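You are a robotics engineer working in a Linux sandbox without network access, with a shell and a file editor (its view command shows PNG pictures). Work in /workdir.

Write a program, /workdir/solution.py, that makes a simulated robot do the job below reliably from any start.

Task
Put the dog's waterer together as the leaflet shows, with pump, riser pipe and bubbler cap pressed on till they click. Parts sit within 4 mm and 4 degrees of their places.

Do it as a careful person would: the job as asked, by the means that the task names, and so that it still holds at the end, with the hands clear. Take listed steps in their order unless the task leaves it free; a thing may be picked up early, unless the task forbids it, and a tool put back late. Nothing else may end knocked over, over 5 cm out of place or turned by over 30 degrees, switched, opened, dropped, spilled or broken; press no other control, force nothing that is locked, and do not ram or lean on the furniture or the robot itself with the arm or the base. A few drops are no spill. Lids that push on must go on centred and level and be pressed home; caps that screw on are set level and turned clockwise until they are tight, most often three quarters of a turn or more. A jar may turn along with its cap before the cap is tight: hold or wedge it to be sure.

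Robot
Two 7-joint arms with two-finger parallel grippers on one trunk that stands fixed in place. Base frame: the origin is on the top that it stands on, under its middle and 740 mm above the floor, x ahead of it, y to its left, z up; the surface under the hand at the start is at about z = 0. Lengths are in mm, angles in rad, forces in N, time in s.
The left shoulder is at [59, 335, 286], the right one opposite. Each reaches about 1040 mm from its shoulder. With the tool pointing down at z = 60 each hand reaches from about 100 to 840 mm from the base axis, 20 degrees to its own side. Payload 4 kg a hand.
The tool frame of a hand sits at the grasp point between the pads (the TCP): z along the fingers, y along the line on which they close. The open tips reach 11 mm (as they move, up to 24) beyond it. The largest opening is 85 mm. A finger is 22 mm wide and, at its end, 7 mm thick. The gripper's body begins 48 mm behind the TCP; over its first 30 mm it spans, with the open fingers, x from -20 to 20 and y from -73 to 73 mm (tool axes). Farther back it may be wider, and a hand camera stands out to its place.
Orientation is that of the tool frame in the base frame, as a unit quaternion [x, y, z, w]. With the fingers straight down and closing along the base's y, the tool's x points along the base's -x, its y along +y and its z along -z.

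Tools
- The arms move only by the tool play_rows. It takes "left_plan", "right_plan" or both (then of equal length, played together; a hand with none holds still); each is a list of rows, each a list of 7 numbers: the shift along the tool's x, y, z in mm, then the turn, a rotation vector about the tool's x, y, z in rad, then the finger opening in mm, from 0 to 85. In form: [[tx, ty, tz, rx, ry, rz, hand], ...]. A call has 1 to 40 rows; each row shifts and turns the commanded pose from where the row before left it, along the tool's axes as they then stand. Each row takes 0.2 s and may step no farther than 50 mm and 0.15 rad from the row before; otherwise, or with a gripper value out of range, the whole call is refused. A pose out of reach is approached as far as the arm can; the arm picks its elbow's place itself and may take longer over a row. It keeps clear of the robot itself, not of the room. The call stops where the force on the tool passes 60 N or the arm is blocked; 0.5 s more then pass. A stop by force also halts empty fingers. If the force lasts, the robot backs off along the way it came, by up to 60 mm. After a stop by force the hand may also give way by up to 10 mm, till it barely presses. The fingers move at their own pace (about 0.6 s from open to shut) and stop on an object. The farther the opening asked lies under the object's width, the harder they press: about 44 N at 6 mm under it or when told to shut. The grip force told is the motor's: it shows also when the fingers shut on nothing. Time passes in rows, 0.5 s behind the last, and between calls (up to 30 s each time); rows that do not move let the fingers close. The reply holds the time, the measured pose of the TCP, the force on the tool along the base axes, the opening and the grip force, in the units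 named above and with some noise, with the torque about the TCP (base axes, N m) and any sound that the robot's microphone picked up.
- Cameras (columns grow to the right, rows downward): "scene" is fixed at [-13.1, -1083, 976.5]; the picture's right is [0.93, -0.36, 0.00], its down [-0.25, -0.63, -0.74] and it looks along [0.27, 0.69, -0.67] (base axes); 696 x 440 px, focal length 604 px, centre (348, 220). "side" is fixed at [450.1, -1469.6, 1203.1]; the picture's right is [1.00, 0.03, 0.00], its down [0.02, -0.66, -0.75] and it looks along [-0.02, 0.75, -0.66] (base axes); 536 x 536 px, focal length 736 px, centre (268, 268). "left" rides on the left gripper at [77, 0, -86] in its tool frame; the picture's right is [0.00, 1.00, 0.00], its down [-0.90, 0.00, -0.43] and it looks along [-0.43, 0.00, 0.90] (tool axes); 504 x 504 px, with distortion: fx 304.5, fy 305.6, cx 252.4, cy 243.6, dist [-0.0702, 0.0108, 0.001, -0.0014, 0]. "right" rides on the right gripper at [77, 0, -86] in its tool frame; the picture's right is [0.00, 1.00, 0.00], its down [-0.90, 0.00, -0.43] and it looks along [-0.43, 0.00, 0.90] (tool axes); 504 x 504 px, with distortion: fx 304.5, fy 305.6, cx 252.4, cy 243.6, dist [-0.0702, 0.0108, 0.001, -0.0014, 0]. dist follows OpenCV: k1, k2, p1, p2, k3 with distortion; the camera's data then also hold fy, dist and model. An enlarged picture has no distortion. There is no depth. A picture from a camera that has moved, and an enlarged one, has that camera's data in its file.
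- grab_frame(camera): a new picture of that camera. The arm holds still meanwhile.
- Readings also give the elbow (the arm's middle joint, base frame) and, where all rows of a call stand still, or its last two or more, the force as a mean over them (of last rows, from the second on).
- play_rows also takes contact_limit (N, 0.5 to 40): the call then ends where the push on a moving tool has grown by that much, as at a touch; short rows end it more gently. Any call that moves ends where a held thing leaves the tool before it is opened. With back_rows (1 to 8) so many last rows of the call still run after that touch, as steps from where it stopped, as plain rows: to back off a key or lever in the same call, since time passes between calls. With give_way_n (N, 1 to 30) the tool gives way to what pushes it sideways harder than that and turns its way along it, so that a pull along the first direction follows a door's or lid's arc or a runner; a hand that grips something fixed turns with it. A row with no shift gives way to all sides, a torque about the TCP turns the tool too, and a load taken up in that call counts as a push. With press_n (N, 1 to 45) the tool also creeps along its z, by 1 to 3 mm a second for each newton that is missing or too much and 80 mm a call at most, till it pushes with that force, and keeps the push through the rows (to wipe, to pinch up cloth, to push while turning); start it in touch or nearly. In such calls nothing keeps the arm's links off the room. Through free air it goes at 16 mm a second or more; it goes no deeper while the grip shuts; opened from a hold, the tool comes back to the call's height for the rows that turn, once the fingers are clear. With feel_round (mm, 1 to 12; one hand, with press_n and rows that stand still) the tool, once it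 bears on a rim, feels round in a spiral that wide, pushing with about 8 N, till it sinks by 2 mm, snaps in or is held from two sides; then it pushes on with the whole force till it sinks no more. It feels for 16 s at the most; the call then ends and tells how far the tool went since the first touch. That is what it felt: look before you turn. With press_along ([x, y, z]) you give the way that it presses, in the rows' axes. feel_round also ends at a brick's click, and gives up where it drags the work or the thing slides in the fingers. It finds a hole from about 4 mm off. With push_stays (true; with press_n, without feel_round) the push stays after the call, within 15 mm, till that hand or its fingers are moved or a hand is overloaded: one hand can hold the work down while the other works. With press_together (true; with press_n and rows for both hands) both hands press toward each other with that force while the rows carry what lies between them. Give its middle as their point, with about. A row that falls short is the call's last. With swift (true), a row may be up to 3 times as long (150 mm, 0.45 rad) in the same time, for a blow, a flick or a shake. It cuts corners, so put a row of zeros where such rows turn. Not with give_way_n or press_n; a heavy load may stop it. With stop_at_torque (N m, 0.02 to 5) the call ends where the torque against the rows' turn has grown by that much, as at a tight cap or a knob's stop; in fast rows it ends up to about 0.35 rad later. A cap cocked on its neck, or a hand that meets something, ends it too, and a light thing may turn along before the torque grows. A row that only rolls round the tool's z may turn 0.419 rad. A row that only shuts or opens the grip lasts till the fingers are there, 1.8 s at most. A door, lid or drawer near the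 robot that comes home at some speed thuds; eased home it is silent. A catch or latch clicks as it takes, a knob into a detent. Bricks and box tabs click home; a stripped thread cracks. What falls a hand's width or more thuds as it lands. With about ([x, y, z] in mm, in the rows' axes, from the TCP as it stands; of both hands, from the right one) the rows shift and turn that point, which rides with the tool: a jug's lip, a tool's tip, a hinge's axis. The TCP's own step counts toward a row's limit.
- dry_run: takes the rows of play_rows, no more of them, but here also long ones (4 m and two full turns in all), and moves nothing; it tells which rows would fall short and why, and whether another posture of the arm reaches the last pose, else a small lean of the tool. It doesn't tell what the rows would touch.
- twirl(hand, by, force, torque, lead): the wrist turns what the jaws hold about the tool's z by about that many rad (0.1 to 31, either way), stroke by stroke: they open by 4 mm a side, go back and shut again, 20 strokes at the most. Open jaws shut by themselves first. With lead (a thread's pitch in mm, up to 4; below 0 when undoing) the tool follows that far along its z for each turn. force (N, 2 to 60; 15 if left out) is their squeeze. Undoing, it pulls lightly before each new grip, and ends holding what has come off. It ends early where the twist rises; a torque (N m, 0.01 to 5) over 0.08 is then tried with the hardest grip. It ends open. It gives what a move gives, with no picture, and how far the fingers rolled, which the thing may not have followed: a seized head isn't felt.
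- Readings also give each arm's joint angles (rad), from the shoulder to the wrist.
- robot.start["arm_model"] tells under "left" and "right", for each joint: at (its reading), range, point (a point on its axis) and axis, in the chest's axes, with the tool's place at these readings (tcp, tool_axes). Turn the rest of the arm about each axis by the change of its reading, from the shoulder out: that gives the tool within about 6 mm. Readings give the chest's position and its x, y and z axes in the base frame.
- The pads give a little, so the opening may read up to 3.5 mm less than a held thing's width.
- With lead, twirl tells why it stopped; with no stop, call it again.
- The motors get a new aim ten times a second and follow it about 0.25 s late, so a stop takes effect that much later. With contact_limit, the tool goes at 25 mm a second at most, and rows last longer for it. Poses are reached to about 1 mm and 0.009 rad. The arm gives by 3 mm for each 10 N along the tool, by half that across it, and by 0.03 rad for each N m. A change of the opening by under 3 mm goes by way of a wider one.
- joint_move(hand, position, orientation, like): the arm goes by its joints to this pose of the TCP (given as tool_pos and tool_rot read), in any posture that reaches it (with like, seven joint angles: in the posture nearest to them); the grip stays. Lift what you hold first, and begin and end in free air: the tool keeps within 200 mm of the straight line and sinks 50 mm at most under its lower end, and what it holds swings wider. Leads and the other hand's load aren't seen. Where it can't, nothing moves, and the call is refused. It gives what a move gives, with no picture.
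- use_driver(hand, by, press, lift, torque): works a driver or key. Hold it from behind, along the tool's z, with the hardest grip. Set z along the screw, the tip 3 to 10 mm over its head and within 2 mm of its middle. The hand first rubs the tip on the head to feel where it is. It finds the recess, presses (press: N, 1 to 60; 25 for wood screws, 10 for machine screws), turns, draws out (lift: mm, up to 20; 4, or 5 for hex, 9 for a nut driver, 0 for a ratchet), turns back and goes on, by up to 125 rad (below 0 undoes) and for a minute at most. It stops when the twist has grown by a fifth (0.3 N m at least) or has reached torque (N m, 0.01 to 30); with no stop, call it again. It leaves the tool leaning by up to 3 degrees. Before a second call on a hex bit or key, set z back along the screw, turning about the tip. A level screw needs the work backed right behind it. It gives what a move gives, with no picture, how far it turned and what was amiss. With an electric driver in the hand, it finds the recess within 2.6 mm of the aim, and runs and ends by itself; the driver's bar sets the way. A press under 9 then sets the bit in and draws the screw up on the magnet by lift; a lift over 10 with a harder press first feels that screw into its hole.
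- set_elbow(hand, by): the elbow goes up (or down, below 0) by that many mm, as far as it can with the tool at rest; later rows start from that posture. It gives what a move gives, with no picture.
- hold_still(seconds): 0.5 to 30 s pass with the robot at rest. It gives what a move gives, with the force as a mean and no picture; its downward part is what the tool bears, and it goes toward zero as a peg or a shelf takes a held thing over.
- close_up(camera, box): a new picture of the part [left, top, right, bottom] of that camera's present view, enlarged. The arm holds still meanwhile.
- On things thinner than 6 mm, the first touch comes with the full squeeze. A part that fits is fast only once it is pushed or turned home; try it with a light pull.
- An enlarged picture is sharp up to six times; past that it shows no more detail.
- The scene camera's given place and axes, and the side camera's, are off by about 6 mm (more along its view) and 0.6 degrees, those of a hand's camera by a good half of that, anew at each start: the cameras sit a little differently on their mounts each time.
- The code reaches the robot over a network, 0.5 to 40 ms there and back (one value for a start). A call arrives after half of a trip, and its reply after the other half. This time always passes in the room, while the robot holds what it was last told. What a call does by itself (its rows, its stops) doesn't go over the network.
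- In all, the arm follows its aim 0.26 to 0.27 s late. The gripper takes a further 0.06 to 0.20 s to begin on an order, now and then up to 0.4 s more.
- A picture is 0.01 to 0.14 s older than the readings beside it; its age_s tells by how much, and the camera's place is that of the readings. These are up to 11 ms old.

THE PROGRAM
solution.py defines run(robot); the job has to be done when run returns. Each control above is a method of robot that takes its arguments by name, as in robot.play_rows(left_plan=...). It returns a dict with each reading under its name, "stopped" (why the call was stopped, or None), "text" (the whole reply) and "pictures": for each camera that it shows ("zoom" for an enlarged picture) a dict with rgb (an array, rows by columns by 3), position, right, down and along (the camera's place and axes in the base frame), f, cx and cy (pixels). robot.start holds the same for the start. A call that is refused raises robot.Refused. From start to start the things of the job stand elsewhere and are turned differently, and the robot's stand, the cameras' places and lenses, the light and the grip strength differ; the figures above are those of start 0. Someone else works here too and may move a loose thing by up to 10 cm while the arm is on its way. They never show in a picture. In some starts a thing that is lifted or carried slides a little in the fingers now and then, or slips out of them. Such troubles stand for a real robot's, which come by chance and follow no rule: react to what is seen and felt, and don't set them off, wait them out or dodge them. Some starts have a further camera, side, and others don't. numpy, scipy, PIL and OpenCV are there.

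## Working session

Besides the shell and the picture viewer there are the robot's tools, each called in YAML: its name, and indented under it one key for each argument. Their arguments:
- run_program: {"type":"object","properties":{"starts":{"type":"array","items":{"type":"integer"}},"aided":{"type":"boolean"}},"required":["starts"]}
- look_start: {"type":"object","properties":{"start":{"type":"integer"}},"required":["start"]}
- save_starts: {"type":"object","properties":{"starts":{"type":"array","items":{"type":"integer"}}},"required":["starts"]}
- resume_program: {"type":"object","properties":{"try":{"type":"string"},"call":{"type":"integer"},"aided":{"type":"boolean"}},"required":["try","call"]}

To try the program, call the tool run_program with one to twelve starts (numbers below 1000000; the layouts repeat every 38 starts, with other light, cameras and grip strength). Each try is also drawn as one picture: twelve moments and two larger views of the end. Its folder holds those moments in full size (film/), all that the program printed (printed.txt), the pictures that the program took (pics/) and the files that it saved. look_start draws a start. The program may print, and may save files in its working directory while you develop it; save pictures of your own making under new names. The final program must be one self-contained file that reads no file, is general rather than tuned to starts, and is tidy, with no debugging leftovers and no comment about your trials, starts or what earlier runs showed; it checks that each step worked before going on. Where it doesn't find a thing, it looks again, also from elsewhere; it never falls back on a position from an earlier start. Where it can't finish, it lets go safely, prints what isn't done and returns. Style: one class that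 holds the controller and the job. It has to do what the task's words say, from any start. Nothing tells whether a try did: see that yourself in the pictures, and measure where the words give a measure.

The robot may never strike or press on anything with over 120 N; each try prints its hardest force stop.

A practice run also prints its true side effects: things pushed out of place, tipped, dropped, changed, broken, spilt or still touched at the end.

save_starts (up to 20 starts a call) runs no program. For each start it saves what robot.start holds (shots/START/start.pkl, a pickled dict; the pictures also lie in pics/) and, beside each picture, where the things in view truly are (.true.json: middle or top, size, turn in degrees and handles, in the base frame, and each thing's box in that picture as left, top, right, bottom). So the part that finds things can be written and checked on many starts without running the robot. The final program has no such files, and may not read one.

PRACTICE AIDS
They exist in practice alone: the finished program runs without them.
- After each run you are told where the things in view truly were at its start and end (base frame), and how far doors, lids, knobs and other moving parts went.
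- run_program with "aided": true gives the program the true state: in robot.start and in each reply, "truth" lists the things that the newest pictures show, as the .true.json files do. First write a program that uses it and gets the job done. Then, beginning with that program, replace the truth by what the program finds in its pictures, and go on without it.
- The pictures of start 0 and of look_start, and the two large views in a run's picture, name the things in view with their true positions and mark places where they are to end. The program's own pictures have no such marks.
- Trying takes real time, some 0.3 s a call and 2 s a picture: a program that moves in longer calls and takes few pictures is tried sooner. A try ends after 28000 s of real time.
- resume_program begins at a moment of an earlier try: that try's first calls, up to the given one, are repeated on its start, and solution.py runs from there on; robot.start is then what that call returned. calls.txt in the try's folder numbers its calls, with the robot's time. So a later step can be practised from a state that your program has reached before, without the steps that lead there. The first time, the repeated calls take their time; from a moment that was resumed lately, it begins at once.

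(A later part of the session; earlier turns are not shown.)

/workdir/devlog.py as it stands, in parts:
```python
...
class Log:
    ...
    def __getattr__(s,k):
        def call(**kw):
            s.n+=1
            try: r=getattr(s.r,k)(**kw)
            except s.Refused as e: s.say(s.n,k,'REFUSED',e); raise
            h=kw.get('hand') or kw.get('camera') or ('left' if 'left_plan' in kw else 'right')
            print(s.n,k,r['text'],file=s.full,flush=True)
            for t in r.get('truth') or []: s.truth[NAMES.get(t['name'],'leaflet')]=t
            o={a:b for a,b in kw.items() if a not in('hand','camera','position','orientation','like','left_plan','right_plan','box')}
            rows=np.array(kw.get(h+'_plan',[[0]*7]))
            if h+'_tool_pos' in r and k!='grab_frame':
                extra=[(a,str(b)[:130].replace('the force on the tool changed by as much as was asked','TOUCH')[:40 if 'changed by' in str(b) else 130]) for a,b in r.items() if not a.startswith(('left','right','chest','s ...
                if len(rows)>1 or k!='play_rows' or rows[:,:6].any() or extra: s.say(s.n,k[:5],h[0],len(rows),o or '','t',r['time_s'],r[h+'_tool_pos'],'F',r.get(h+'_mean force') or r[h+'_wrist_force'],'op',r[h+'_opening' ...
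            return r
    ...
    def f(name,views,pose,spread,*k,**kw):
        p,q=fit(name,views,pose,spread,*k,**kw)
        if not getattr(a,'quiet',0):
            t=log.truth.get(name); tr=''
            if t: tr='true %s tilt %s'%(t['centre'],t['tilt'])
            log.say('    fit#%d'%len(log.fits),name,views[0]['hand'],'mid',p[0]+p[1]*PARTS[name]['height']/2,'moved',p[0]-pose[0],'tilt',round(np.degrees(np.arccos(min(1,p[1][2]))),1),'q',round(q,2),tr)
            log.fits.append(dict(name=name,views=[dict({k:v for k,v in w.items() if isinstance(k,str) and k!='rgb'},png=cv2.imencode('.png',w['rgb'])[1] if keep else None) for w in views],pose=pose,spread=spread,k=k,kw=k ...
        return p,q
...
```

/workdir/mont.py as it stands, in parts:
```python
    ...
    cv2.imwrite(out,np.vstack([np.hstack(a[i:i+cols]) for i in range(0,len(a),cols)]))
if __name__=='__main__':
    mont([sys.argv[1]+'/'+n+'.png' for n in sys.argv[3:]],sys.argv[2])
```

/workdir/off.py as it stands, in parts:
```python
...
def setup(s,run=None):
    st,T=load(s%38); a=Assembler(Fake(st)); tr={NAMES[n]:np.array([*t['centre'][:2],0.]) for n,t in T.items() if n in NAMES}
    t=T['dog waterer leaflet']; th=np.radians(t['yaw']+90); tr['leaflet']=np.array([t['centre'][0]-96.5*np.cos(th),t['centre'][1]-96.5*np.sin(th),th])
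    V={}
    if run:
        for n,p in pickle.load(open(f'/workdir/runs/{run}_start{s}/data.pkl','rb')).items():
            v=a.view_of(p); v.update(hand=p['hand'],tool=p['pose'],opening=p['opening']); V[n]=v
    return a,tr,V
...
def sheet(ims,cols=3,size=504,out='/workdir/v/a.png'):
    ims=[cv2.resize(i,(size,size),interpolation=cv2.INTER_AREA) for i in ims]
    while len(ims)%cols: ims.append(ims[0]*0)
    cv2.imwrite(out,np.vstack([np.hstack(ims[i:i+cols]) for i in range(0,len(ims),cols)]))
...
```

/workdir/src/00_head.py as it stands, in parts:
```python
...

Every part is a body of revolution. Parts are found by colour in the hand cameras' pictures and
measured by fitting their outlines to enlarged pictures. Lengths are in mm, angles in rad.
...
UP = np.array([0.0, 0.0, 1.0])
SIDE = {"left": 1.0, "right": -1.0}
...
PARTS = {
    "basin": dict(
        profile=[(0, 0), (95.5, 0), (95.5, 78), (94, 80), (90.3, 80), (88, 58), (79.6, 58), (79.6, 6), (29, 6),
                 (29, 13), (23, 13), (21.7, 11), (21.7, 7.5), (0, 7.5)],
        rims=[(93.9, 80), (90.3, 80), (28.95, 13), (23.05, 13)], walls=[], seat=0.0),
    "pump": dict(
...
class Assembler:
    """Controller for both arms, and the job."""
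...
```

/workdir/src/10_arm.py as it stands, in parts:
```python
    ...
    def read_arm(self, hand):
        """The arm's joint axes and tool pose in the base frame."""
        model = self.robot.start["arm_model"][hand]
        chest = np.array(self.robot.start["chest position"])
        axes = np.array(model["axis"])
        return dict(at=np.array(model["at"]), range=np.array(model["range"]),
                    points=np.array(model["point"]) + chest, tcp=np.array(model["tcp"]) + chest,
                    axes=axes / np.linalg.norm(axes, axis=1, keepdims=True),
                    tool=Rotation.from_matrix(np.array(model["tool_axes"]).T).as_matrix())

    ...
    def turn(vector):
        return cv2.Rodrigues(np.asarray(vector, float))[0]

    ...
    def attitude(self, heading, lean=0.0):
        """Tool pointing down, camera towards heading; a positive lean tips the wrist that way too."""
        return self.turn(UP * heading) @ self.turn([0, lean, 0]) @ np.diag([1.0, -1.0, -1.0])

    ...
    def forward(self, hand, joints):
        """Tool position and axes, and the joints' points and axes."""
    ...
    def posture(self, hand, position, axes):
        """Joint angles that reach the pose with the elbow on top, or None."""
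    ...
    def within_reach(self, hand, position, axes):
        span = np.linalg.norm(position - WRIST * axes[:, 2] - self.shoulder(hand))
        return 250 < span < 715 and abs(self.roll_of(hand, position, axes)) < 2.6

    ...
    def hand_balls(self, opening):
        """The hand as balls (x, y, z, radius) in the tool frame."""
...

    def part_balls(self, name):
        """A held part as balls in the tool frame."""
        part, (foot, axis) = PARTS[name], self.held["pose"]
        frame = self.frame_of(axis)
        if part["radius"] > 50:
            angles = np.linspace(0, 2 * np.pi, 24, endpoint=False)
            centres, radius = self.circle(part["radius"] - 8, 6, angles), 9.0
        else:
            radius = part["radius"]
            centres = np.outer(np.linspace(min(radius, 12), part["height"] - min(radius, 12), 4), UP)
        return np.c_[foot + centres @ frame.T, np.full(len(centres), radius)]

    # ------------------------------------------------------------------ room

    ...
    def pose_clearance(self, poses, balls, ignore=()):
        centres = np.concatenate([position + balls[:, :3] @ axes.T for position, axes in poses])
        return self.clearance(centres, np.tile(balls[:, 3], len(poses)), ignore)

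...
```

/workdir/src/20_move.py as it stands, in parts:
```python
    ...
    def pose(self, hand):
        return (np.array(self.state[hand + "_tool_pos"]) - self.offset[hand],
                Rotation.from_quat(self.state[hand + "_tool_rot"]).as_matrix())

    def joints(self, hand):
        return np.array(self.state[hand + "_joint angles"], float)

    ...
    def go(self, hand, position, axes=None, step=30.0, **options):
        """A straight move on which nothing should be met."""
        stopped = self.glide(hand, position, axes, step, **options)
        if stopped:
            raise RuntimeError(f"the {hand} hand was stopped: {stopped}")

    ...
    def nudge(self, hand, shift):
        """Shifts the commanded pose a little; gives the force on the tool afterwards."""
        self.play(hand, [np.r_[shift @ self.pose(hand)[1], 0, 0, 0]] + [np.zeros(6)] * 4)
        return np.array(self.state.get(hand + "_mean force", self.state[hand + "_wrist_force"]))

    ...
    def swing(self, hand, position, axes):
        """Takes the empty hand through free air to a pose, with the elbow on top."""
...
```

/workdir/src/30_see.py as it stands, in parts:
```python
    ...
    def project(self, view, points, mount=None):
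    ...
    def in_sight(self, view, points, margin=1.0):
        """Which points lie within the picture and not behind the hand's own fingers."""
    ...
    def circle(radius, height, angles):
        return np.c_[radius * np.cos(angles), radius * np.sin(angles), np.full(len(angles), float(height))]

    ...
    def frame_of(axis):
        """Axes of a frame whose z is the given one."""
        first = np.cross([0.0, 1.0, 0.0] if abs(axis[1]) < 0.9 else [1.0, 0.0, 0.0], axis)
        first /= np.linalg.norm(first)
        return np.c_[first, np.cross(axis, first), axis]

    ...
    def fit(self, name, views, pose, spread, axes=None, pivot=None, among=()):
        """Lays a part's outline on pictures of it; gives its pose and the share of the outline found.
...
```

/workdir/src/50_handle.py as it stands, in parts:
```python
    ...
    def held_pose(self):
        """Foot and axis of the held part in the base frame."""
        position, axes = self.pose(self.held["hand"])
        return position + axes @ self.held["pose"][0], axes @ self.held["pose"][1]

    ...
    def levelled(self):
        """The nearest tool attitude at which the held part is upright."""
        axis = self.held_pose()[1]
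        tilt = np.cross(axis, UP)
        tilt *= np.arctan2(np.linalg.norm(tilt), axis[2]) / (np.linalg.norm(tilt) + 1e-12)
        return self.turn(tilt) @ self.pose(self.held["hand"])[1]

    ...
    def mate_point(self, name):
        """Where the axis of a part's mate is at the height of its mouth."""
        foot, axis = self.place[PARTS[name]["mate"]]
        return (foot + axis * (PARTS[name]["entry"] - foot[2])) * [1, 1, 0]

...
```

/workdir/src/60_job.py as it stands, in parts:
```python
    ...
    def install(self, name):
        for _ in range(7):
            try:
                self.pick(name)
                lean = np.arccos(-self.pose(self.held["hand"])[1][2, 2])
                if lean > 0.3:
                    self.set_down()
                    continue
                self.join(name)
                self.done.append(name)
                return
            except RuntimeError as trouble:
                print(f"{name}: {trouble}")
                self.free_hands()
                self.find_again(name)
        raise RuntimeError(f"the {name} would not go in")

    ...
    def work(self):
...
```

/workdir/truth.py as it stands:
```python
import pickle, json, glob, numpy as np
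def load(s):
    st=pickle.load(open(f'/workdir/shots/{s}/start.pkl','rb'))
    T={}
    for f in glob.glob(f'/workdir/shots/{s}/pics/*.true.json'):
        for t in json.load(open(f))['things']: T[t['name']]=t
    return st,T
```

```bash
cd /workdir; cat > lg.sh <<'E'
#!/bin/bash
# lg.sh run from to
sed -n "${2:-1},${3:-9999}p" runs/$1/log.txt | sed -E "s/ ez [0-9]+//; s/ t [0-9.]+//; s/play_ //; s/\{'contact_limit': ([0-9]+)\}/cl\1/; s/, /,/g; s/ +/ /g; s/stopped in row/row/; s/\('stopped',//" | cut -c1-${4:-170}
E
chmod +x lg.sh; n=$(grep -n '===== ring' runs/017_start2/log.txt | cut -d: -f1); ./lg.sh 017_start2 14 $n; ./lg.sh 017_start5 | tail -22 | head -12; for s in 1 3 4 5 6; do grep -B4 -A1 snap runs/017_start$s/log.txt | sed -E "s/ ez [0-9]+//; s/ t [0-9.]+//; s/ op.*43...//" | cut -c1-100; done
```

```text
29 joint r 1 [407.0,-63.3,179.6] F [0.4,0.2,0.6] op 85.2 0.1 
32 r 5 [349.9,-105.5,280.8] F [0.2,0.6,-0.2] op 85.2 0.1 
35 r 5 [464.6,-23.3,279.6] F [-0.3,-0.3,0.3] op 85.2 0.0 
 mount right [ 3.1 -1.36 -1.18 -3.07 4.96 -2.55] q 0.75 [406.99 -63.11 0. ]
===== pump
38 joint r 1 [177.0,-412.7,132.1] F [-0.6,-0.5,-0.1] op 85.2 0.2 
39 r 2 [176.9,-412.8,132.0] F [-0.41,-0.1,0.08] op 60.5 0.0 
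 fit#0 pump right mid [ 171.75 -407.68 21. ] moved [-0.25 -0.68 0. ] tilt 0.0 q 0.93 true [172.0,-407.0,21.0] tilt 0
42 r 3 [175.5,-413.8,91.7] F [-1.3,0.2,-0.1] op 60.2 0.0 
43 r 11 cl5 [177.8,-414.1,36.2] F [0.4,0.7,0.1] op 60.4 0.1 
 fit#1 pump right mid [ 171.98 -408.07 21. ] moved [ 0.23 -0.39 0. ] tilt 0.0 q 0.86 true [172.0,-407.0,21.0] tilt 0
46 r 1 [176.9,-413.8,35.8] F [0.5,0.0,-0.9] op 60.4 0.0 
47 r 2 [176.9,-413.8,35.9] F [0.08,-0.07,0.34] op 41.4 35.8 
48 r 7 [177.9,-413.4,132.7] F [-0.7,-0.5,-1.5] op 41.4 35.6 
49 r 8 [264.4,-495.7,131.6] F [0.1,-0.2,-1.0] op 41.4 35.4 
 fit#2 pump right mid [ 258.79 -488.97 116.16] moved [-0.72 0.88 -0.7 ] tilt 0.1 q 0.91 true [259.0,-489.0,117.0] tilt 0
54 r 4 [264.4,-497.2,62.0] F [0.2,0.3,-1.6] op 41.4 36.3 
55 r 13 cl3 [266.2,-496.0,35.9] F [-0.3,0.4,0.3] op 41.4 35.7 ['row 12 (right hand): TOUCH; t')]
56 r 2 [266.1,-496.0,35.8] F [0.02,-0.04,0.19] op 60.4 0.1 
57 r 10 [264.7,-494.1,185.7] F [-0.3,0.1,-0.9] op 60.4 0.2 
58 r 2 [264.7,-494.0,185.6] F [-0.01,-0.01,0.13] op 85.2 0.2 
59 joint r 1 [260.8,-489.5,129.7] F [0.3,0.1,0.5] op 85.2 0.1 
60 r 2 [260.8,-489.5,129.6] F [0.07,0.13,0.32] op 60.6 0.2 
 fit#3 pump right mid [ 260.63 -490.04 21. ] moved [-0.05 -0.52 0. ] tilt 0.0 q 0.87 true [261.0,-490.0,21.0] tilt 0
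63 r 3 [260.3,-490.2,88.4] F [-0.1,0.1,0.0] op 60.6 0.1 
64 r 11 cl5 [260.6,-490.0,35.7] F [-0.3,-0.3,-0.6] op 60.6 0.3 
 fit#4 pump right mid [ 260.62 -490.18 21. ] moved [-0.01 -0.14 0. ] tilt 0.0 q 0.93 true [261.0,-490.0,21.0] tilt 0
67 r 1 [260.5,-490.0,35.7] F [0.2,-0.2,0.6] op 60.6 0.1 
68 r 1 [260.8,-490.0,34.6] F [1.0,0.4,-0.2] op 60.6 0.2 
69 r 2 [260.7,-490.0,34.6] F [0.07,-0.04,0.26] op 41.5 35.8 
70 r 7 [260.2,-490.6,130.5] F [0.0,0.2,-1.3] op 41.5 35.4 
71 r 28 [408.8,-63.1,131.9] F [0.0,-0.2,-1.0] op 41.5 35.7 
 fit#5 pump right mid [408.04 -62.66 117.7 ] moved [-0.65 0.47 -0.4 ] tilt 0.2 q 0.88 true [408.0,-62.0,118.0] tilt 0
 fit#6 basin right mid [406.62 -63.36 40. ] moved [-0.36 -0.25 0. ] tilt 0.0 q 0.84 true [407.0,-63.0,40.0] tilt 0
76 r 1 [407.9,-63.7,131.4] F [-0.2,-0.5,-1.0] op 41.5 35.4 
77 r 16 cl4 [406.6,-63.2,54.5] F [-0.3,0.3,-0.2] op 41.5 35.4 
78 r 1 [407.4,-63.8,53.7] F [-0.2,-0.2,-1.4] op 41.5 35.3 
79 r 5 [407.3,-63.6,53.8] F [-0.02,-0.15,-0.76] op 41.5 35.6 
80 r 3 cl3 [406.9,-64.1,46.6] F [0.8,-0.7,-0.6] op 41.5 35.3 
81 r 5 [407.0,-64.2,46.7] F [-0.04,-0.13,-0.88] op 41.5 35.7 
82 r 5 [407.4,-63.2,45.5] F [0.02,0.0,-0.93] op 41.5 35.4 
83 r 5 [407.6,-63.3,44.3] F [-0.07,0.14,-0.81] op 41.5 35.7 
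84 r 5 [407.4,-63.6,43.8] F [-0.32,-0.06,1.96] op 41.5 35.3 
85 r 5 [407.3,-63.4,42.9] F [-0.71,0.08,3.34] op 41.5 35.4 [('heard','snap')]
86 r 2 [407.3,-63.4,42.8] F [0.1,0.07,0.14] op 60.7 0.1 
87 r 9 [406.3,-63.0,185.1] F [0.5,0.5,-1.0] op 60.7 0.1 
88 r 2 [406.1,-63.2,183.8] F [-0.18,0.33,-0.08] op 85.3 0.1 
 fit#7 pump right mid [406.76 -63.34 29.07] moved [-0.03 -0.18 0.27] tilt 0.1 q 0.96 true [407.0,-63.0,29.0] tilt 0
===== ring
212 r 1 [470.4,-520.0,25.3] F [-1.7,0.5,-0.3] op 76.2 0.0 
213 r 2 [470.4,-520.0,25.4] F [-0.08,-0.12,0.17] op 57.6 36.3 
214 r 7 [471.0,-519.0,122.8] F [-0.2,0.1,-0.7] op 57.6 36.9 
215 r 3 [469.5,-521.1,120.6] F [0.0,0.4,0.0] op 57.6 36.1 
 fit#22 ring right mid [ 469.82 -520.93 107.14] moved [-0.14 -0.31 -0.06] tilt 0.4 q 0.97 true [470.0,-521.0,107.0] tilt 0
220 r 4 [469.8,-521.0,50.1] F [0.2,0.2,0.0] op 57.6 36.4 
221 r 13 cl3 [469.6,-519.7,25.6] F [0.1,-0.6,0.3] op 57.6 36.6 ['row 13 (right hand): TOUCH; t')]
222 r 2 [469.9,-518.8,25.5] F [0.21,0.36,-0.15] op 76.9 0.1 
223 r 10 [469.2,-518.4,185.5] F [-0.5,0.4,0.6] op 76.9 0.1 
224 r 2 [469.3,-518.5,185.4] F [-0.12,-0.06,-0.28] op 85.3 0.1 
 truth ring {'name': 'foam ring','centre': [470.0,-519.0,12.0],'size': [58.0,58.0,24.0],'yaw': 64.0,'tilt': 0,'foot_top_z': [0.0,24.0]}
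 truth basin {'name': 'waterer basin','centre': [381.0,-123.0,40.0],'size': [191.0,191.0,80.0],'yaw': 88.0,'tilt': 0,'foot_top_z': [0.0,80.0]}
62 play_ r 5  [258.5, -69.8, 46.9] F [-0.19, -0.27, -0.85] op 41.1 30.8 
63 play_ r 5  [258.9, -69.5, 45.3] F [-0.23, -0.21, -0.67] op 41.1 30.3 
64 play_ r 5  [258.0, -69.7, 43.8] F [-2.74, 0.32, -0.14] op 41.1 30.7 
65 play_ r 5  [257.6, -69.7, 43.3] F [-1.83, 0.25, 1.57] op 41.1 31.2 
66 play_ r 5  [256.9, -69.5, 42.2] F [-2.06, 0.02, 4.38] op 41.1 31.1 [('heard', 'snap')]
67 play_ r 2  [256.9, -69.5, 42.1] F [-0.36, 0.0, 0.24] op 60.5 0.0 
60 play_ r 5  [337.6, -21.1, 46.7] F [-0.1, -0.23, -1.15] op 41.5 30.3 
61 play_ r 5  [337.5, -21.0, 45.3] F [-0.42, 0.02, -0.89] op 41.5 30.9 
62 play_ r 5  [337.5, -21.1, 43.9] F [-0.58, -0.07, -0.86] op 41.5 30.2 
63 play_ r 5  [337.4, -20.8, 43.6] F [-0.19, 0.01, 1.25] op 41.5 30.8 
64 play_ r 5  [337.1, -20.7, 42.5] F [-0.79, -0.01, 3.24] op 41.5 30.1 [('heard', 'snap')]
65 play_ r 2  [337.1, -20.7, 42.4] F [0.08, -0.01, 0.2] op 60.8 0.1 
59 play_ r 5  [370.1, -27.7, 46.3] F [-0.04, -0.1, -0.76] op 41.9 29.6 
60 play_ r 5  [369.7, -27.8, 44.5] F [-0.55, -0.04, -0.6] op 41.9 30.2 
61 play_ r 5  [369.8, -27.6, 43.2] F [-0.31, -0.03, -0.35] op 41.9 29.2 
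62 play_ r 5  [369.8, -27.6, 42.9] F [-0.12, -0.01, 2.0] op 41.9 29.9 
63 play_ r 5  [369.4, -28.0, 42.0] F [-1.49, -1.36, 3.59] op 41.9 30.4 [('heard', 'snap')]
64 play_ r 2  [369.4, -28.0, 41.9] F [-0.15, -0.21, 0.12] op 60.6 0.1 
61 play_ r 5  [380.7, -123.3, 45.8] F [-0.13, 0.07, -1.0] op 41.1 35.6 
62 play_ r 5  [380.6, -123.0, 44.5] F [-0.1, 1.06, -0.67] op 41.1 35.4 
63 play_ r 5  [380.7, -123.0, 43.3] F [-0.13, 0.51, -0.7] op 41.1 35.6 
64 play_ r 5  [380.9, -122.7, 42.9] F [-0.32, 0.55, 2.37] op 41.1 35.2 
65 play_ r 5  [380.7, -122.3, 42.0] F [-0.76, 0.63, 3.76] op 41.1 35.4 [('heard', 'snap')]
66 play_ r 2  [380.7, -122.3, 41.9] F [-0.01, 0.12, -0.05] op 60.3 0.0 
61 play_ r 5  [372.2, 31.7, 46.5] F [-0.26, -0.04, -0.94] op 41.8 33.9 
62 play_ r 5  [372.3, 31.9, 45.7] F [-1.08, -0.6, -0.83] op 41.8 32.8 
63 play_ r 5  [372.0, 31.7, 44.2] F [-1.2, -0.4, -0.61] op 41.8 34.3 
64 play_ r 5  [371.1, 31.5, 43.9] F [0.44, 0.21, 1.87] op 41.8 33.8 
65 play_ r 5  [371.3, 31.5, 43.1] F [0.76, 0.45, 3.22] op 41.8 33.4 [('heard', 'snap')]
66 play_ r 2  [371.3, 31.5, 43.0] F [-0.05, 0.01, 0.34] op 61.0 0.1 
```

```bash
cd /workdir && python - <<'E'
s=open('src/10_arm.py').read()
a=s.index('    def part_balls'); b=s.index('    # ------------------------------------------------------------------ room')
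s=s[:a]+'''    def part_balls(self, name):
        """The held part's outermost points, as small balls in the tool frame."""
        foot, axis = self.held["pose"]
        angles = np.linspace(0, 2 * np.pi, 24 if PARTS[name]["radius"] > 50 else 8, endpoint=False)
        corners = cv2.convexHull(np.array(PARTS[name]["profile"], np.float32))[:, 0]
        centres = np.concatenate([self.circle(radius, height, angles) for radius, height in corners])
        return np.c_[foot + centres @ self.frame_of(axis).T, np.ones(len(centres))]

'''+s[b:]
open('src/10_arm.py','w').write(s)
s=open('src/60_job.py').read()
s=s.replace('''                lean = np.arccos(-self.pose(self.held["hand"])[1][2, 2])
                if lean > 0.3:''','''                if -self.pose(self.held["hand"])[1][2, 2] < np.cos(0.3):''')
open('src/60_job.py','w').write(s)
E
cat > kin.py <<'E'
from off import *
import sys
class Refused(Exception): pass
class Kin:
    Refused=Refused
    def __init__(s,st): s.start=st; s.st={k:v for k,v in st.items() if k not in('pictures','arm_model')}; s.st['stopped']=None; s.worst=(99,''); s.bad=[]
    def note(s,h,poses,tag):
        a=s.a; b=a.hand_balls(a.opening[h]); ign=[s.target]
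        if a.held and a.held['hand']==h and 'pose' in a.held and tag=='rows' and a.opening[h]<a.held['width']: b=np.r_[b,a.part_balls(a.held['name'])]
        if tag=='swing' and s.swing_all: ign=[]
        near=[np.hypot(*(p-a.place['basin'][0])[:2])<45 for p,R in poses]
        if all(near): ign+=['basin',*a.done]
        g=a.pose_clearance(poses,b,ign)
        if g<s.worst[0]: s.worst=(round(g,1),tag,s.target,h,np.round(poses[-1][0]).tolist())
        if tag=='rows' and not all(a.within_reach(h,*p) for p in poses): s.bad.append(('reach',s.target,np.round(poses[-1][0]).tolist()))
    def put(s,h,p,R):
        s.st=dict(s.st); s.st[h+'_tool_pos']=p; s.st[h+'_tool_rot']=Rotation.from_matrix(R).as_quat(); s.st[h+'_mean force']=[0,0,0]
        return s.st
    def play_rows(s,left_plan=None,right_plan=None,contact_limit=None):
        h='left' if left_plan else 'right'; p,R=np.array(s.st[h+'_tool_pos'],float),Rotation.from_quat(s.st[h+'_tool_rot']).as_matrix(); poses=[]
        for r in left_plan or right_plan:
            assert np.linalg.norm(r[:3])<=50 and np.linalg.norm(r[3:6])<=.15,r
            p=p+R@r[:3]; R=R@s.a.turn(r[3:6]); poses.append((p,R))
        s.put(h,p,R); s.st[h+'_opening']=max(r[6],s.a.held['width'] if s.a.held and s.a.held['hand']==h else 0)
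        if np.abs(np.array(left_plan or right_plan)[:,:6]).any():
            s.note(h,poses,'rows'); q=s.a.posture(h,p,R)
            if q is None: s.bad.append(('ik',s.target,np.round(p).tolist()))
            else: s.st[h+'_joint angles']=q
        return s.st
    def joint_move(s,hand,position,orientation,like):
        q0=np.array(s.st[hand+'_joint angles']); q1=np.array(like)
        s.note(hand,[s.a.forward(hand,q0+t*(q1-q0))[:2] for t in np.linspace(0,1,30)],'swing')
        s.put(hand,np.array(position),Rotation.from_quat(orientation).as_matrix()); s.st[hand+'_joint angles']=q1; s.swings+=1; return s.st
def make(sn):
    a0,tr,_=setup(sn); k=Kin(a0.robot.start); a=Assembler(k); k.a=a; k.target=''; k.swing_all=True; k.swings=0; k.downs=[]
    a.leaflet=tr['leaflet']; a.place={n:(tr[n],UP) for n in PARTS}
    a.look=lambda *x,**y:None; a.fit=lambda n,v,p,*x,**y:(p,1.0); a.solve_mount=lambda *x:1.0
    def survey():
        V=lambda *v:np.array(v,float)
        for h in SIDE:
            p,R=a.pose(h); a.go(h,V(min(p[0],430),p[1],300))
        a.swing('left',V(370,210,320),a.attitude(-np.pi/2)); a.swing('right',V(370,-220,320),a.attitude(-np.pi/2)); a.swing('right',V(380,-340,320),a.attitude(np.pi/2))
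    a.survey=survey; a.find_again=lambda n:None
    def lower(n,h):
        R=a.levelled(); base=a.mate_point(n)-R@a.held['pose'][0]; a.go(h,base+UP*a.held_pose()[0][2],R); a.go(h,base+UP*PARTS[n]['seat'],R); return True
    a.lower=lower
    ins=a.install; sd=a.set_down
    def install(n): k.target=n; ins(n)
    def set_down(*x): k.downs.append(k.target); sd(*x)
    a.install=install; a.set_down=set_down
    return a,k,tr
if __name__=='__main__':
    import io,contextlib
    for sn in (map(int,sys.argv[1:]) if sys.argv[1:] else range(38)):
        a,k,tr=make(sn); t=time.time(); f=io.StringIO()
        with contextlib.redirect_stdout(f): a.work()
        out=[l for l in f.getvalue().splitlines() if not l.lower().startswith(('done','the waterer'))]
        if out or k.bad or k.downs or k.worst[0]<8 or len(a.done)<7: print(sn,len(a.done),k.worst,k.downs,k.bad[:2],out[:2],k.swings,round(time.time()-t))
E
time python kin.py
```

```text
0 7 (9.3, 'rows', 'filter', 'left', [499.0, 428.0, 162.0]) [] [('reach', '', [430.0, 156.0, 300.0]), ('reach', '', [411.0, -207.0, 300.0])] [] 19 7
1 7 (2.2, 'rows', '', 'right', [430.0, -520.0, 300.0]) [] [('reach', '', [430.0, -520.0, 300.0])] [] 19 7
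2 7 (9.3, 'rows', 'filter', 'left', [526.0, 435.0, 162.0]) ['pump'] [('reach', '', [430.0, 142.0, 300.0]), ('reach', '', [430.0, -265.0, 300.0])] [] 20 7
3 7 (9.3, 'rows', 'filter', 'left', [529.0, 415.0, 162.0]) [] [('reach', '', [430.0, -294.0, 300.0]), ('ik', '', [430.0, -294.0, 300.0])] [] 20 7
4 7 (9.3, 'rows', 'filter', 'left', [301.0, 433.0, 162.0]) [] [('reach', '', [430.0, -367.0, 300.0]), ('ik', '', [430.0, -367.0, 300.0])] [] 20 8
5 7 (15.0, 'rows', 'cap', 'right', [381.0, -123.0, 158.0]) [] [('reach', '', [430.0, -296.0, 300.0]), ('ik', '', [430.0, -296.0, 300.0])] [] 19 8
6 7 (9.3, 'rows', 'filter', 'left', [490.0, 486.0, 162.0]) [] [('reach', '', [396.0, 234.0, 300.0]), ('ik', '', [396.0, 234.0, 300.0])] [] 19 8
7 7 (15.0, 'rows', 'cap', 'right', [350.0, -130.0, 158.0]) [] [('reach', '', [390.0, -487.0, 300.0])] [] 20 9
8 7 (9.3, 'rows', 'filter', 'left', [343.0, 450.0, 162.0]) [] [('reach', '', [428.0, 168.0, 300.0]), ('reach', '', [430.0, -232.0, 300.0])] [] 19 9
9 7 (15.0, 'rows', 'cap', 'right', [257.0, -124.0, 158.0]) ['pump'] [] [] 20 12
10 7 (15.0, 'rows', 'cap', 'right', [367.0, -133.0, 158.0]) [] [('reach', '', [422.0, -464.0, 300.0]), ('ik', '', [422.0, -464.0, 300.0])] [] 19 10
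11 7 (9.3, 'rows', 'filter', 'left', [403.0, 361.0, 162.0]) [] [('reach', '', [379.0, -453.0, 300.0]), ('ik', '', [379.0, -453.0, 300.0])] [] 20 10
12 7 (12.0, 'rows', 'filter', 'left', [448.0, 339.0, 162.0]) [] [('reach', '', [430.0, -475.0, 300.0]), ('ik', '', [430.0, -475.0, 300.0])] [] 19 10
13 7 (9.3, 'rows', 'filter', 'left', [408.0, 357.0, 162.0]) ['ring'] [('reach', '', [389.0, -380.0, 300.0]), ('ik', '', [389.0, -380.0, 300.0])] [] 20 9
14 7 (9.3, 'rows', 'filter', 'left', [310.0, 484.0, 162.0]) [] [('reach', '', [430.0, 158.0, 300.0]), ('reach', '', [424.0, -179.0, 300.0])] [] 19 10
15 7 (9.3, 'rows', 'filter', 'left', [497.0, 431.0, 162.0]) [] [('reach', '', [430.0, -247.0, 300.0]), ('ik', '', [430.0, -247.0, 300.0])] [] 20 11
16 7 (-1.4, 'swing', 'pump', 'right', [498.0, -564.0, 129.0]) [] [('reach', '', [410.0, -474.0, 300.0])] [] 22 10
17 7 (15.0, 'rows', 'cap', 'right', [353.0, -130.0, 158.0]) [] [('reach', '', [430.0, -547.0, 300.0])] [] 20 9
19 7 (9.3, 'rows', 'filter', 'left', [613.0, 379.0, 162.0]) [] [('reach', '', [430.0, 129.0, 300.0]), ('reach', '', [430.0, -220.0, 300.0])] [] 19 10
20 7 (15.0, 'rows', 'cap', 'right', [366.0, -159.0, 158.0]) ['ring'] [] [] 20 10
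22 7 (9.3, 'rows', 'filter', 'left', [544.0, 343.0, 162.0]) [] [('reach', '', [428.0, 167.0, 300.0]), ('reach', '', [430.0, -132.0, 300.0])] [] 19 9
23 7 (9.3, 'rows', 'filter', 'left', [450.0, 467.0, 162.0]) [] [('reach', '', [430.0, 375.0, 300.0]), ('ik', '', [430.0, 375.0, 300.0])] [] 20 8
24 7 (9.3, 'rows', 'filter', 'left', [500.0, 424.0, 162.0]) [] [('reach', '', [430.0, 214.0, 300.0]), ('ik', '', [430.0, 214.0, 300.0])] [] 19 9
25 7 (15.0, 'rows', 'cap', 'right', [276.0, -73.0, 158.0]) [] [('reach', '', [421.0, -500.0, 300.0])] [] 19 8
26 7 (9.3, 'rows', 'filter', 'left', [568.0, 421.0, 162.0]) [] [('reach', '', [430.0, -418.0, 300.0]), ('ik', '', [430.0, -418.0, 300.0])] [] 20 8
27 7 (-12.9, 'rows', '', 'right', [430.0, -559.0, 300.0]) [] [('reach', '', [430.0, -559.0, 300.0])] [] 20 7
28 7 (13.0, 'rows', 'filter', 'left', [212.0, -90.0, 162.0]) [] [('reach', '', [383.0, -497.0, 300.0])] [] 20 6
29 7 (9.3, 'rows', 'filter', 'left', [558.0, 470.0, 162.0]) [] [('reach', '', [430.0, 227.0, 300.0]), ('ik', '', [430.0, 227.0, 300.0])] [] 21 7
30 7 (9.3, 'rows', 'filter', 'left', [402.0, 418.0, 162.0]) ['cap'] [('reach', '', [430.0, 154.0, 300.0]), ('reach', '', [430.0, -250.0, 300.0])] [] 20 8
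31 7 (9.3, 'rows', 'filter', 'left', [494.0, 426.0, 162.0]) [] [('reach', '', [430.0, -349.0, 300.0]), ('ik', '', [430.0, -349.0, 300.0])] [] 19 11
32 7 (9.3, 'rows', 'filter', 'left', [336.0, 433.0, 162.0]) [] [('reach', '', [429.0, 166.0, 300.0]), ('reach', '', [423.0, -180.0, 300.0])] [] 19 9
34 7 (9.3, 'rows', 'filter', 'left', [444.0, 369.0, 162.0]) [] [('reach', '', [430.0, -474.0, 300.0]), ('ik', '', [430.0, -474.0, 300.0])] [] 19 7
35 7 (9.3, 'rows', 'filter', 'left', [507.0, 401.0, 162.0]) [] [('reach', '', [430.0, -243.0, 300.0]), ('ik', '', [430.0, -243.0, 300.0])] [] 19 7
36 7 (9.3, 'rows', 'filter', 'left', [539.0, 420.0, 162.0]) ['cap'] [('reach', '', [391.0, -377.0, 300.0]), ('ik', '', [391.0, -377.0, 300.0])] [] 20 7
37 7 (1.2, 'swing', 'cap', 'right', [549.0, -398.0, 123.0]) [] [] [] 21 7
real	5m25.734s
user	5m17.927s
sys	0m0.845s
```

```bash
cd /workdir && cat >> off.py <<'E'
def shots(run):
    S=pickle.load(open(f'/workdir/runs/{run}/shots.pkl','rb'))
    for v in S: v['rgb']=cv2.imdecode(v['png'],1)
    return S
def surveys():
    out=[]
    for s in (0,9,18,30):
        a,tr,V=setup(s,'009'); out.append((f'009_{s}',a,tr,[V[k] for k in ('L1','R2','R1')]))
    for f in sorted(glob.glob('/workdir/runs/*/shots.pkl')):
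        run=f.split('/')[-2]; s=int(run.split('start')[1]); S=[v for v in shots(run) if v['tag'] in ('L1','R2','R1')][:3]
        if len(S)==3: a,tr,_=setup(s); out.append((run,a,tr,S))
    return out
E
python -c "
from off import *
S=surveys()
sheet([v['rgb'][:,:,::-1] for r,a,tr,vs in S[2:] for v in vs],6,290)"
```

```text
(no output)
```

View /workdir/v/a.png

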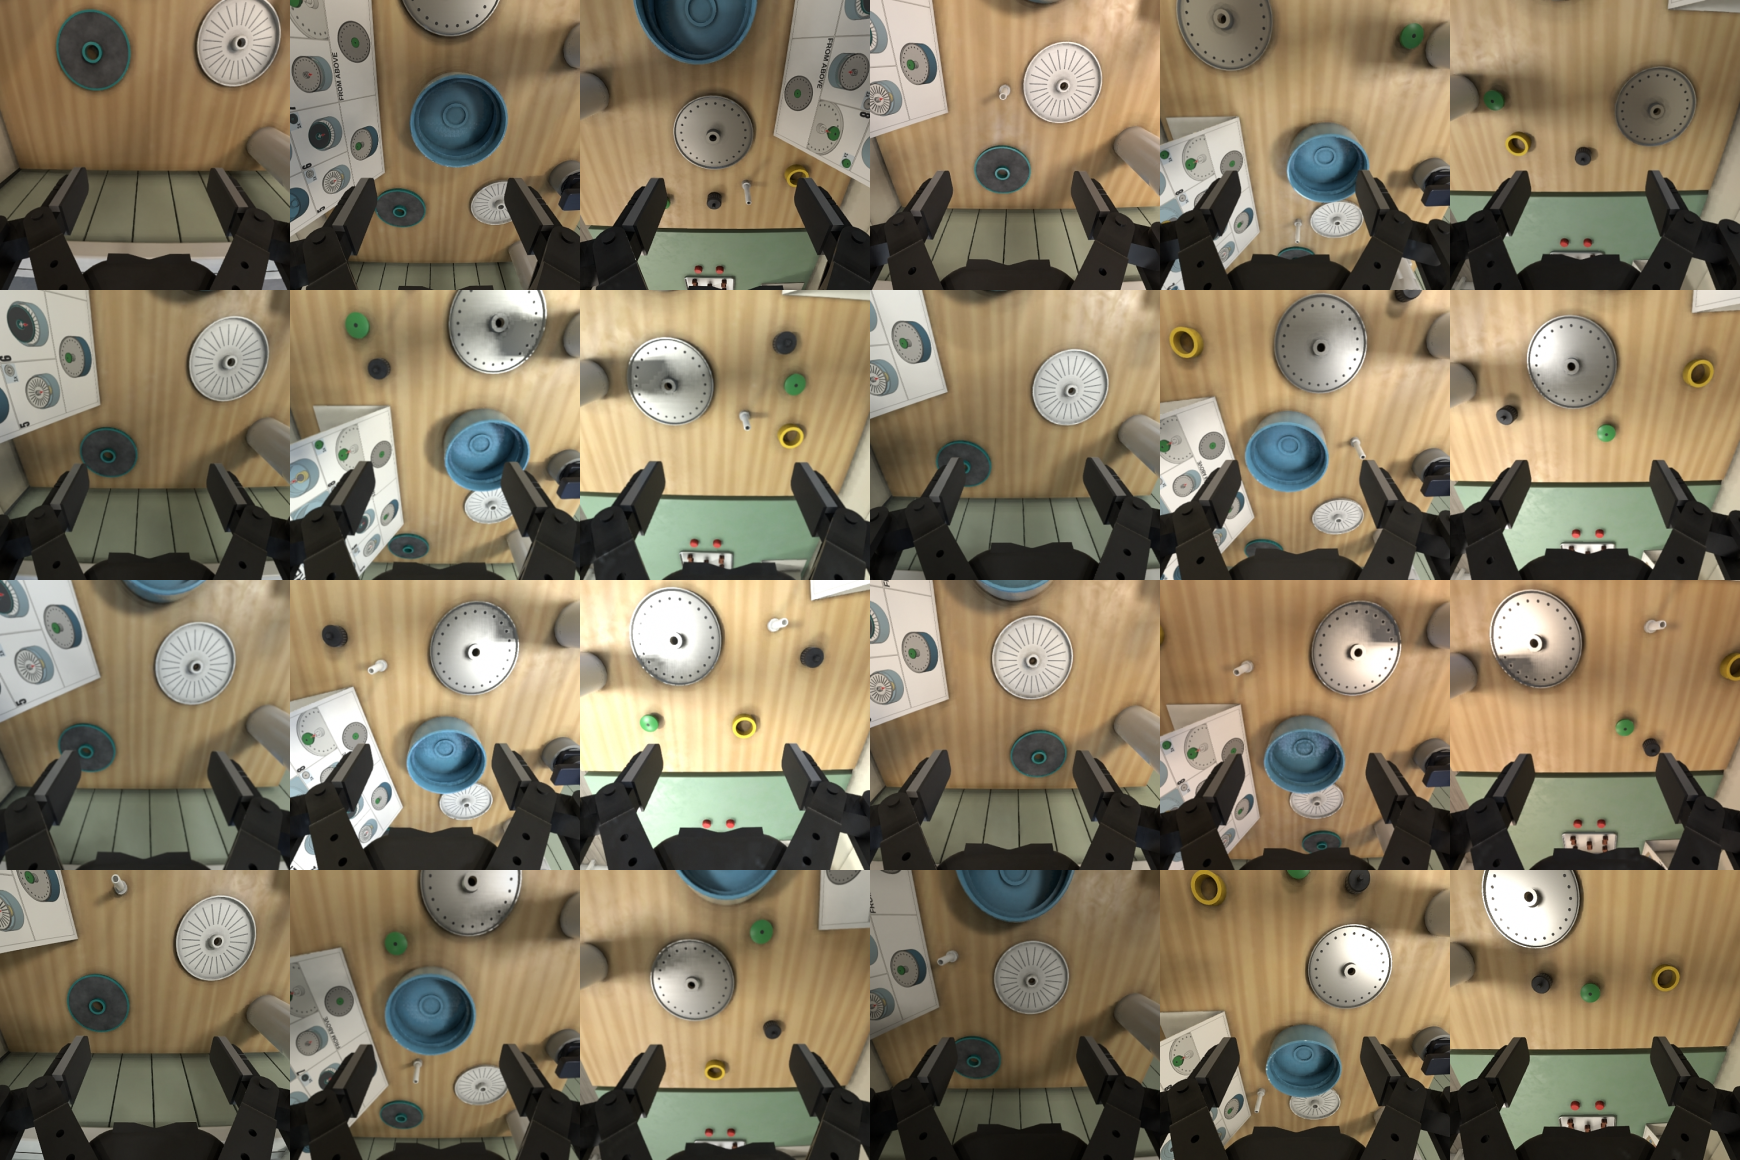

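```bash
cd /workdir && cat > t5.py <<'E'
from off import *
S=surveys()
for s in range(0,38):
    a,tr,_=setup(s); S.append((f'start{s}',a,tr,[a.lens[h] for h in SIDE]))
SAMP={'basin':[(60,6),(92,80),(84,58)],'pump':[(12,30),(16,30)],'ring':[(25.3,24)],'pipe':[(0,20),(0,35),(0,50),(0,62)],'tray':[(25,3),(75,3),(50,3)],'filter':[(35,8),(60,8)],'teal':[(76,8.4),(17.3,18)],'dish':[(30,6),(55,5),(70,5)],'cap':[(10,24),(17,22)]}
D={k:[] for k in list(SAMP)+['wood']}; W=[]
rng=np.random.default_rng(0)
for r,a,tr,vs in S:
    for v in vs:
        im=np.log(v['rgb'].astype(np.float32)+6); F=np.dstack([im[...,0]-im[...,1],im[...,1]-im[...,2],im[...,1]])
        P=np.c_[rng.uniform(120,600,1500),rng.uniform(-600,400,1500),np.zeros(1500)]; P=P[a.in_sight(v,P,6)]
        for n in PARTS: P=P[np.hypot(*(P-tr[n])[:,:2].T)>PARTS[n]['radius']+(70 if n in('basin','pipe') else 22)]
        L=tr['leaflet']; P=P[(P[:,0]<L[0]-60)|(abs(P[:,1]-L[1])>330)]
        if len(P)<30: continue
        px=a.project(v,P).round().astype(int); w=F[px[:,1],px[:,0]]; ref=np.median(w,0); W.append(ref); D['wood'].append((w-ref)[:80])
        for k,cs in SAMP.items():
            n='filter' if k=='teal' else k
            if not a.in_sight(v,tr[n][None]+UP*20,8)[0]: continue
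            pose,q=a.fit(n,[v],(tr[n],UP),(12,12,0,0,0,0))
            if q<.6: continue
            P=pose[0]+np.concatenate([a.circle(r,z,np.linspace(0,6.2,14)) for r,z in cs]); P=P[a.in_sight(v,P,6)]
            px=a.project(v,P).round().astype(int); D[k].append(F[px[:,1],px[:,0]]-ref)
pickle.dump((D,W),open('col.pkl','wb'))
E
time python t5.py; cat > t6.py <<'E'
from off import *
D,W=pickle.load(open('col.pkl','rb')); print('wood refs',np.percentile(W,[0,5,50,95,100],axis=0).T)
for k,v in D.items():
    x=np.concatenate(v); print(k,len(v),*[np.percentile(x[:,i],[1,10,50,90,99]) for i in range(3)])
cols=dict(basin=(255,120,0),pump=(0,0,0),ring=(0,200,230),pipe=(200,0,200),tray=(160,160,160),filter=(80,80,120),teal=(160,160,0),dish=(0,0,255),cap=(0,180,0),wood=(40,90,160))
im=np.full((640,1280,3),255,np.uint8)
for k in ('wood','tray','dish','basin','filter','pump','teal','ring','cap','pipe'):
    x=np.concatenate(D[k]); x=x[np.random.permutation(len(x))[:1500]]
    for u,v,l in x:
        cv2.circle(im,(int(460+u*350),int(400-v*300)),1,cols[k],-1); cv2.circle(im,(int(960+v*300),int(200-l*200)),1,cols[k],-1)
for i,k in enumerate(cols): cv2.putText(im,k,(10,20+20*i),0,.6,cols[k],2)
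cv2.imwrite('v/a.png',im)
E
python t6.py
```

```text
wood refs [[0.06 0.11 0.16 0.23 0.24]
 [0.22 0.24 0.31 0.38 0.4 ]
 [4.6  4.72 4.96 5.19 5.44]]
basin 45 [-0.69 -0.6  -0.52 -0.43 -0.33] [-0.53 -0.5  -0.46 -0.4  -0.34] [-1.19 -0.78 -0.25  0.05  0.17]
pump 42 [-0.22 -0.19 -0.16 -0.13 -0.07] [-0.41 -0.35 -0.31 -0.27 -0.17] [-1.35 -1.26 -1.11 -0.79 -0.57]
ring 44 [-0.11 -0.02 -0.01  0.01  0.05] [0.55 0.61 0.67 0.73 0.76] [-0.16 -0.06  0.13  0.22  0.31]
pipe 55 [-0.19 -0.17 -0.14 -0.11 -0.09] [-0.33 -0.3  -0.26 -0.21 -0.16] [-0.86 -0.13  0.23  0.35  0.46]
tray 18 [-0.18 -0.18 -0.16 -0.14 -0.13] [-0.32 -0.31 -0.29 -0.26 -0.25] [-0.02  0.21  0.35  0.46  0.55]
filter 28 [-0.23 -0.21 -0.19 -0.17 -0.15] [-0.34 -0.33 -0.31 -0.28 -0.23] [-0.95 -0.83 -0.7  -0.56 -0.47]
teal 28 [-1.01 -0.95 -0.8  -0.53 -0.41] [-0.34 -0.31 -0.29 -0.25 -0.2 ] [-0.43 -0.34 -0.19 -0.    0.14]
dish 30 [-0.24 -0.19 -0.15 -0.12 -0.07] [-0.39 -0.34 -0.27 -0.21 -0.13] [-0.5  -0.36 -0.05  0.37  0.61]
cap 50 [-0.87 -0.85 -0.8  -0.64 -0.42] [-0.04  0.12  0.26  0.31  0.34] [-0.59 -0.37 -0.14  0.03  0.17]
wood 104 [-0.05 -0.03  0.    0.02  0.04] [-0.11 -0.04  0.    0.03  0.06] [-0.36 -0.15  0.    0.11  0.21]
real	0m55.959s
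user	0m50.131s
sys	0m4.719s
```

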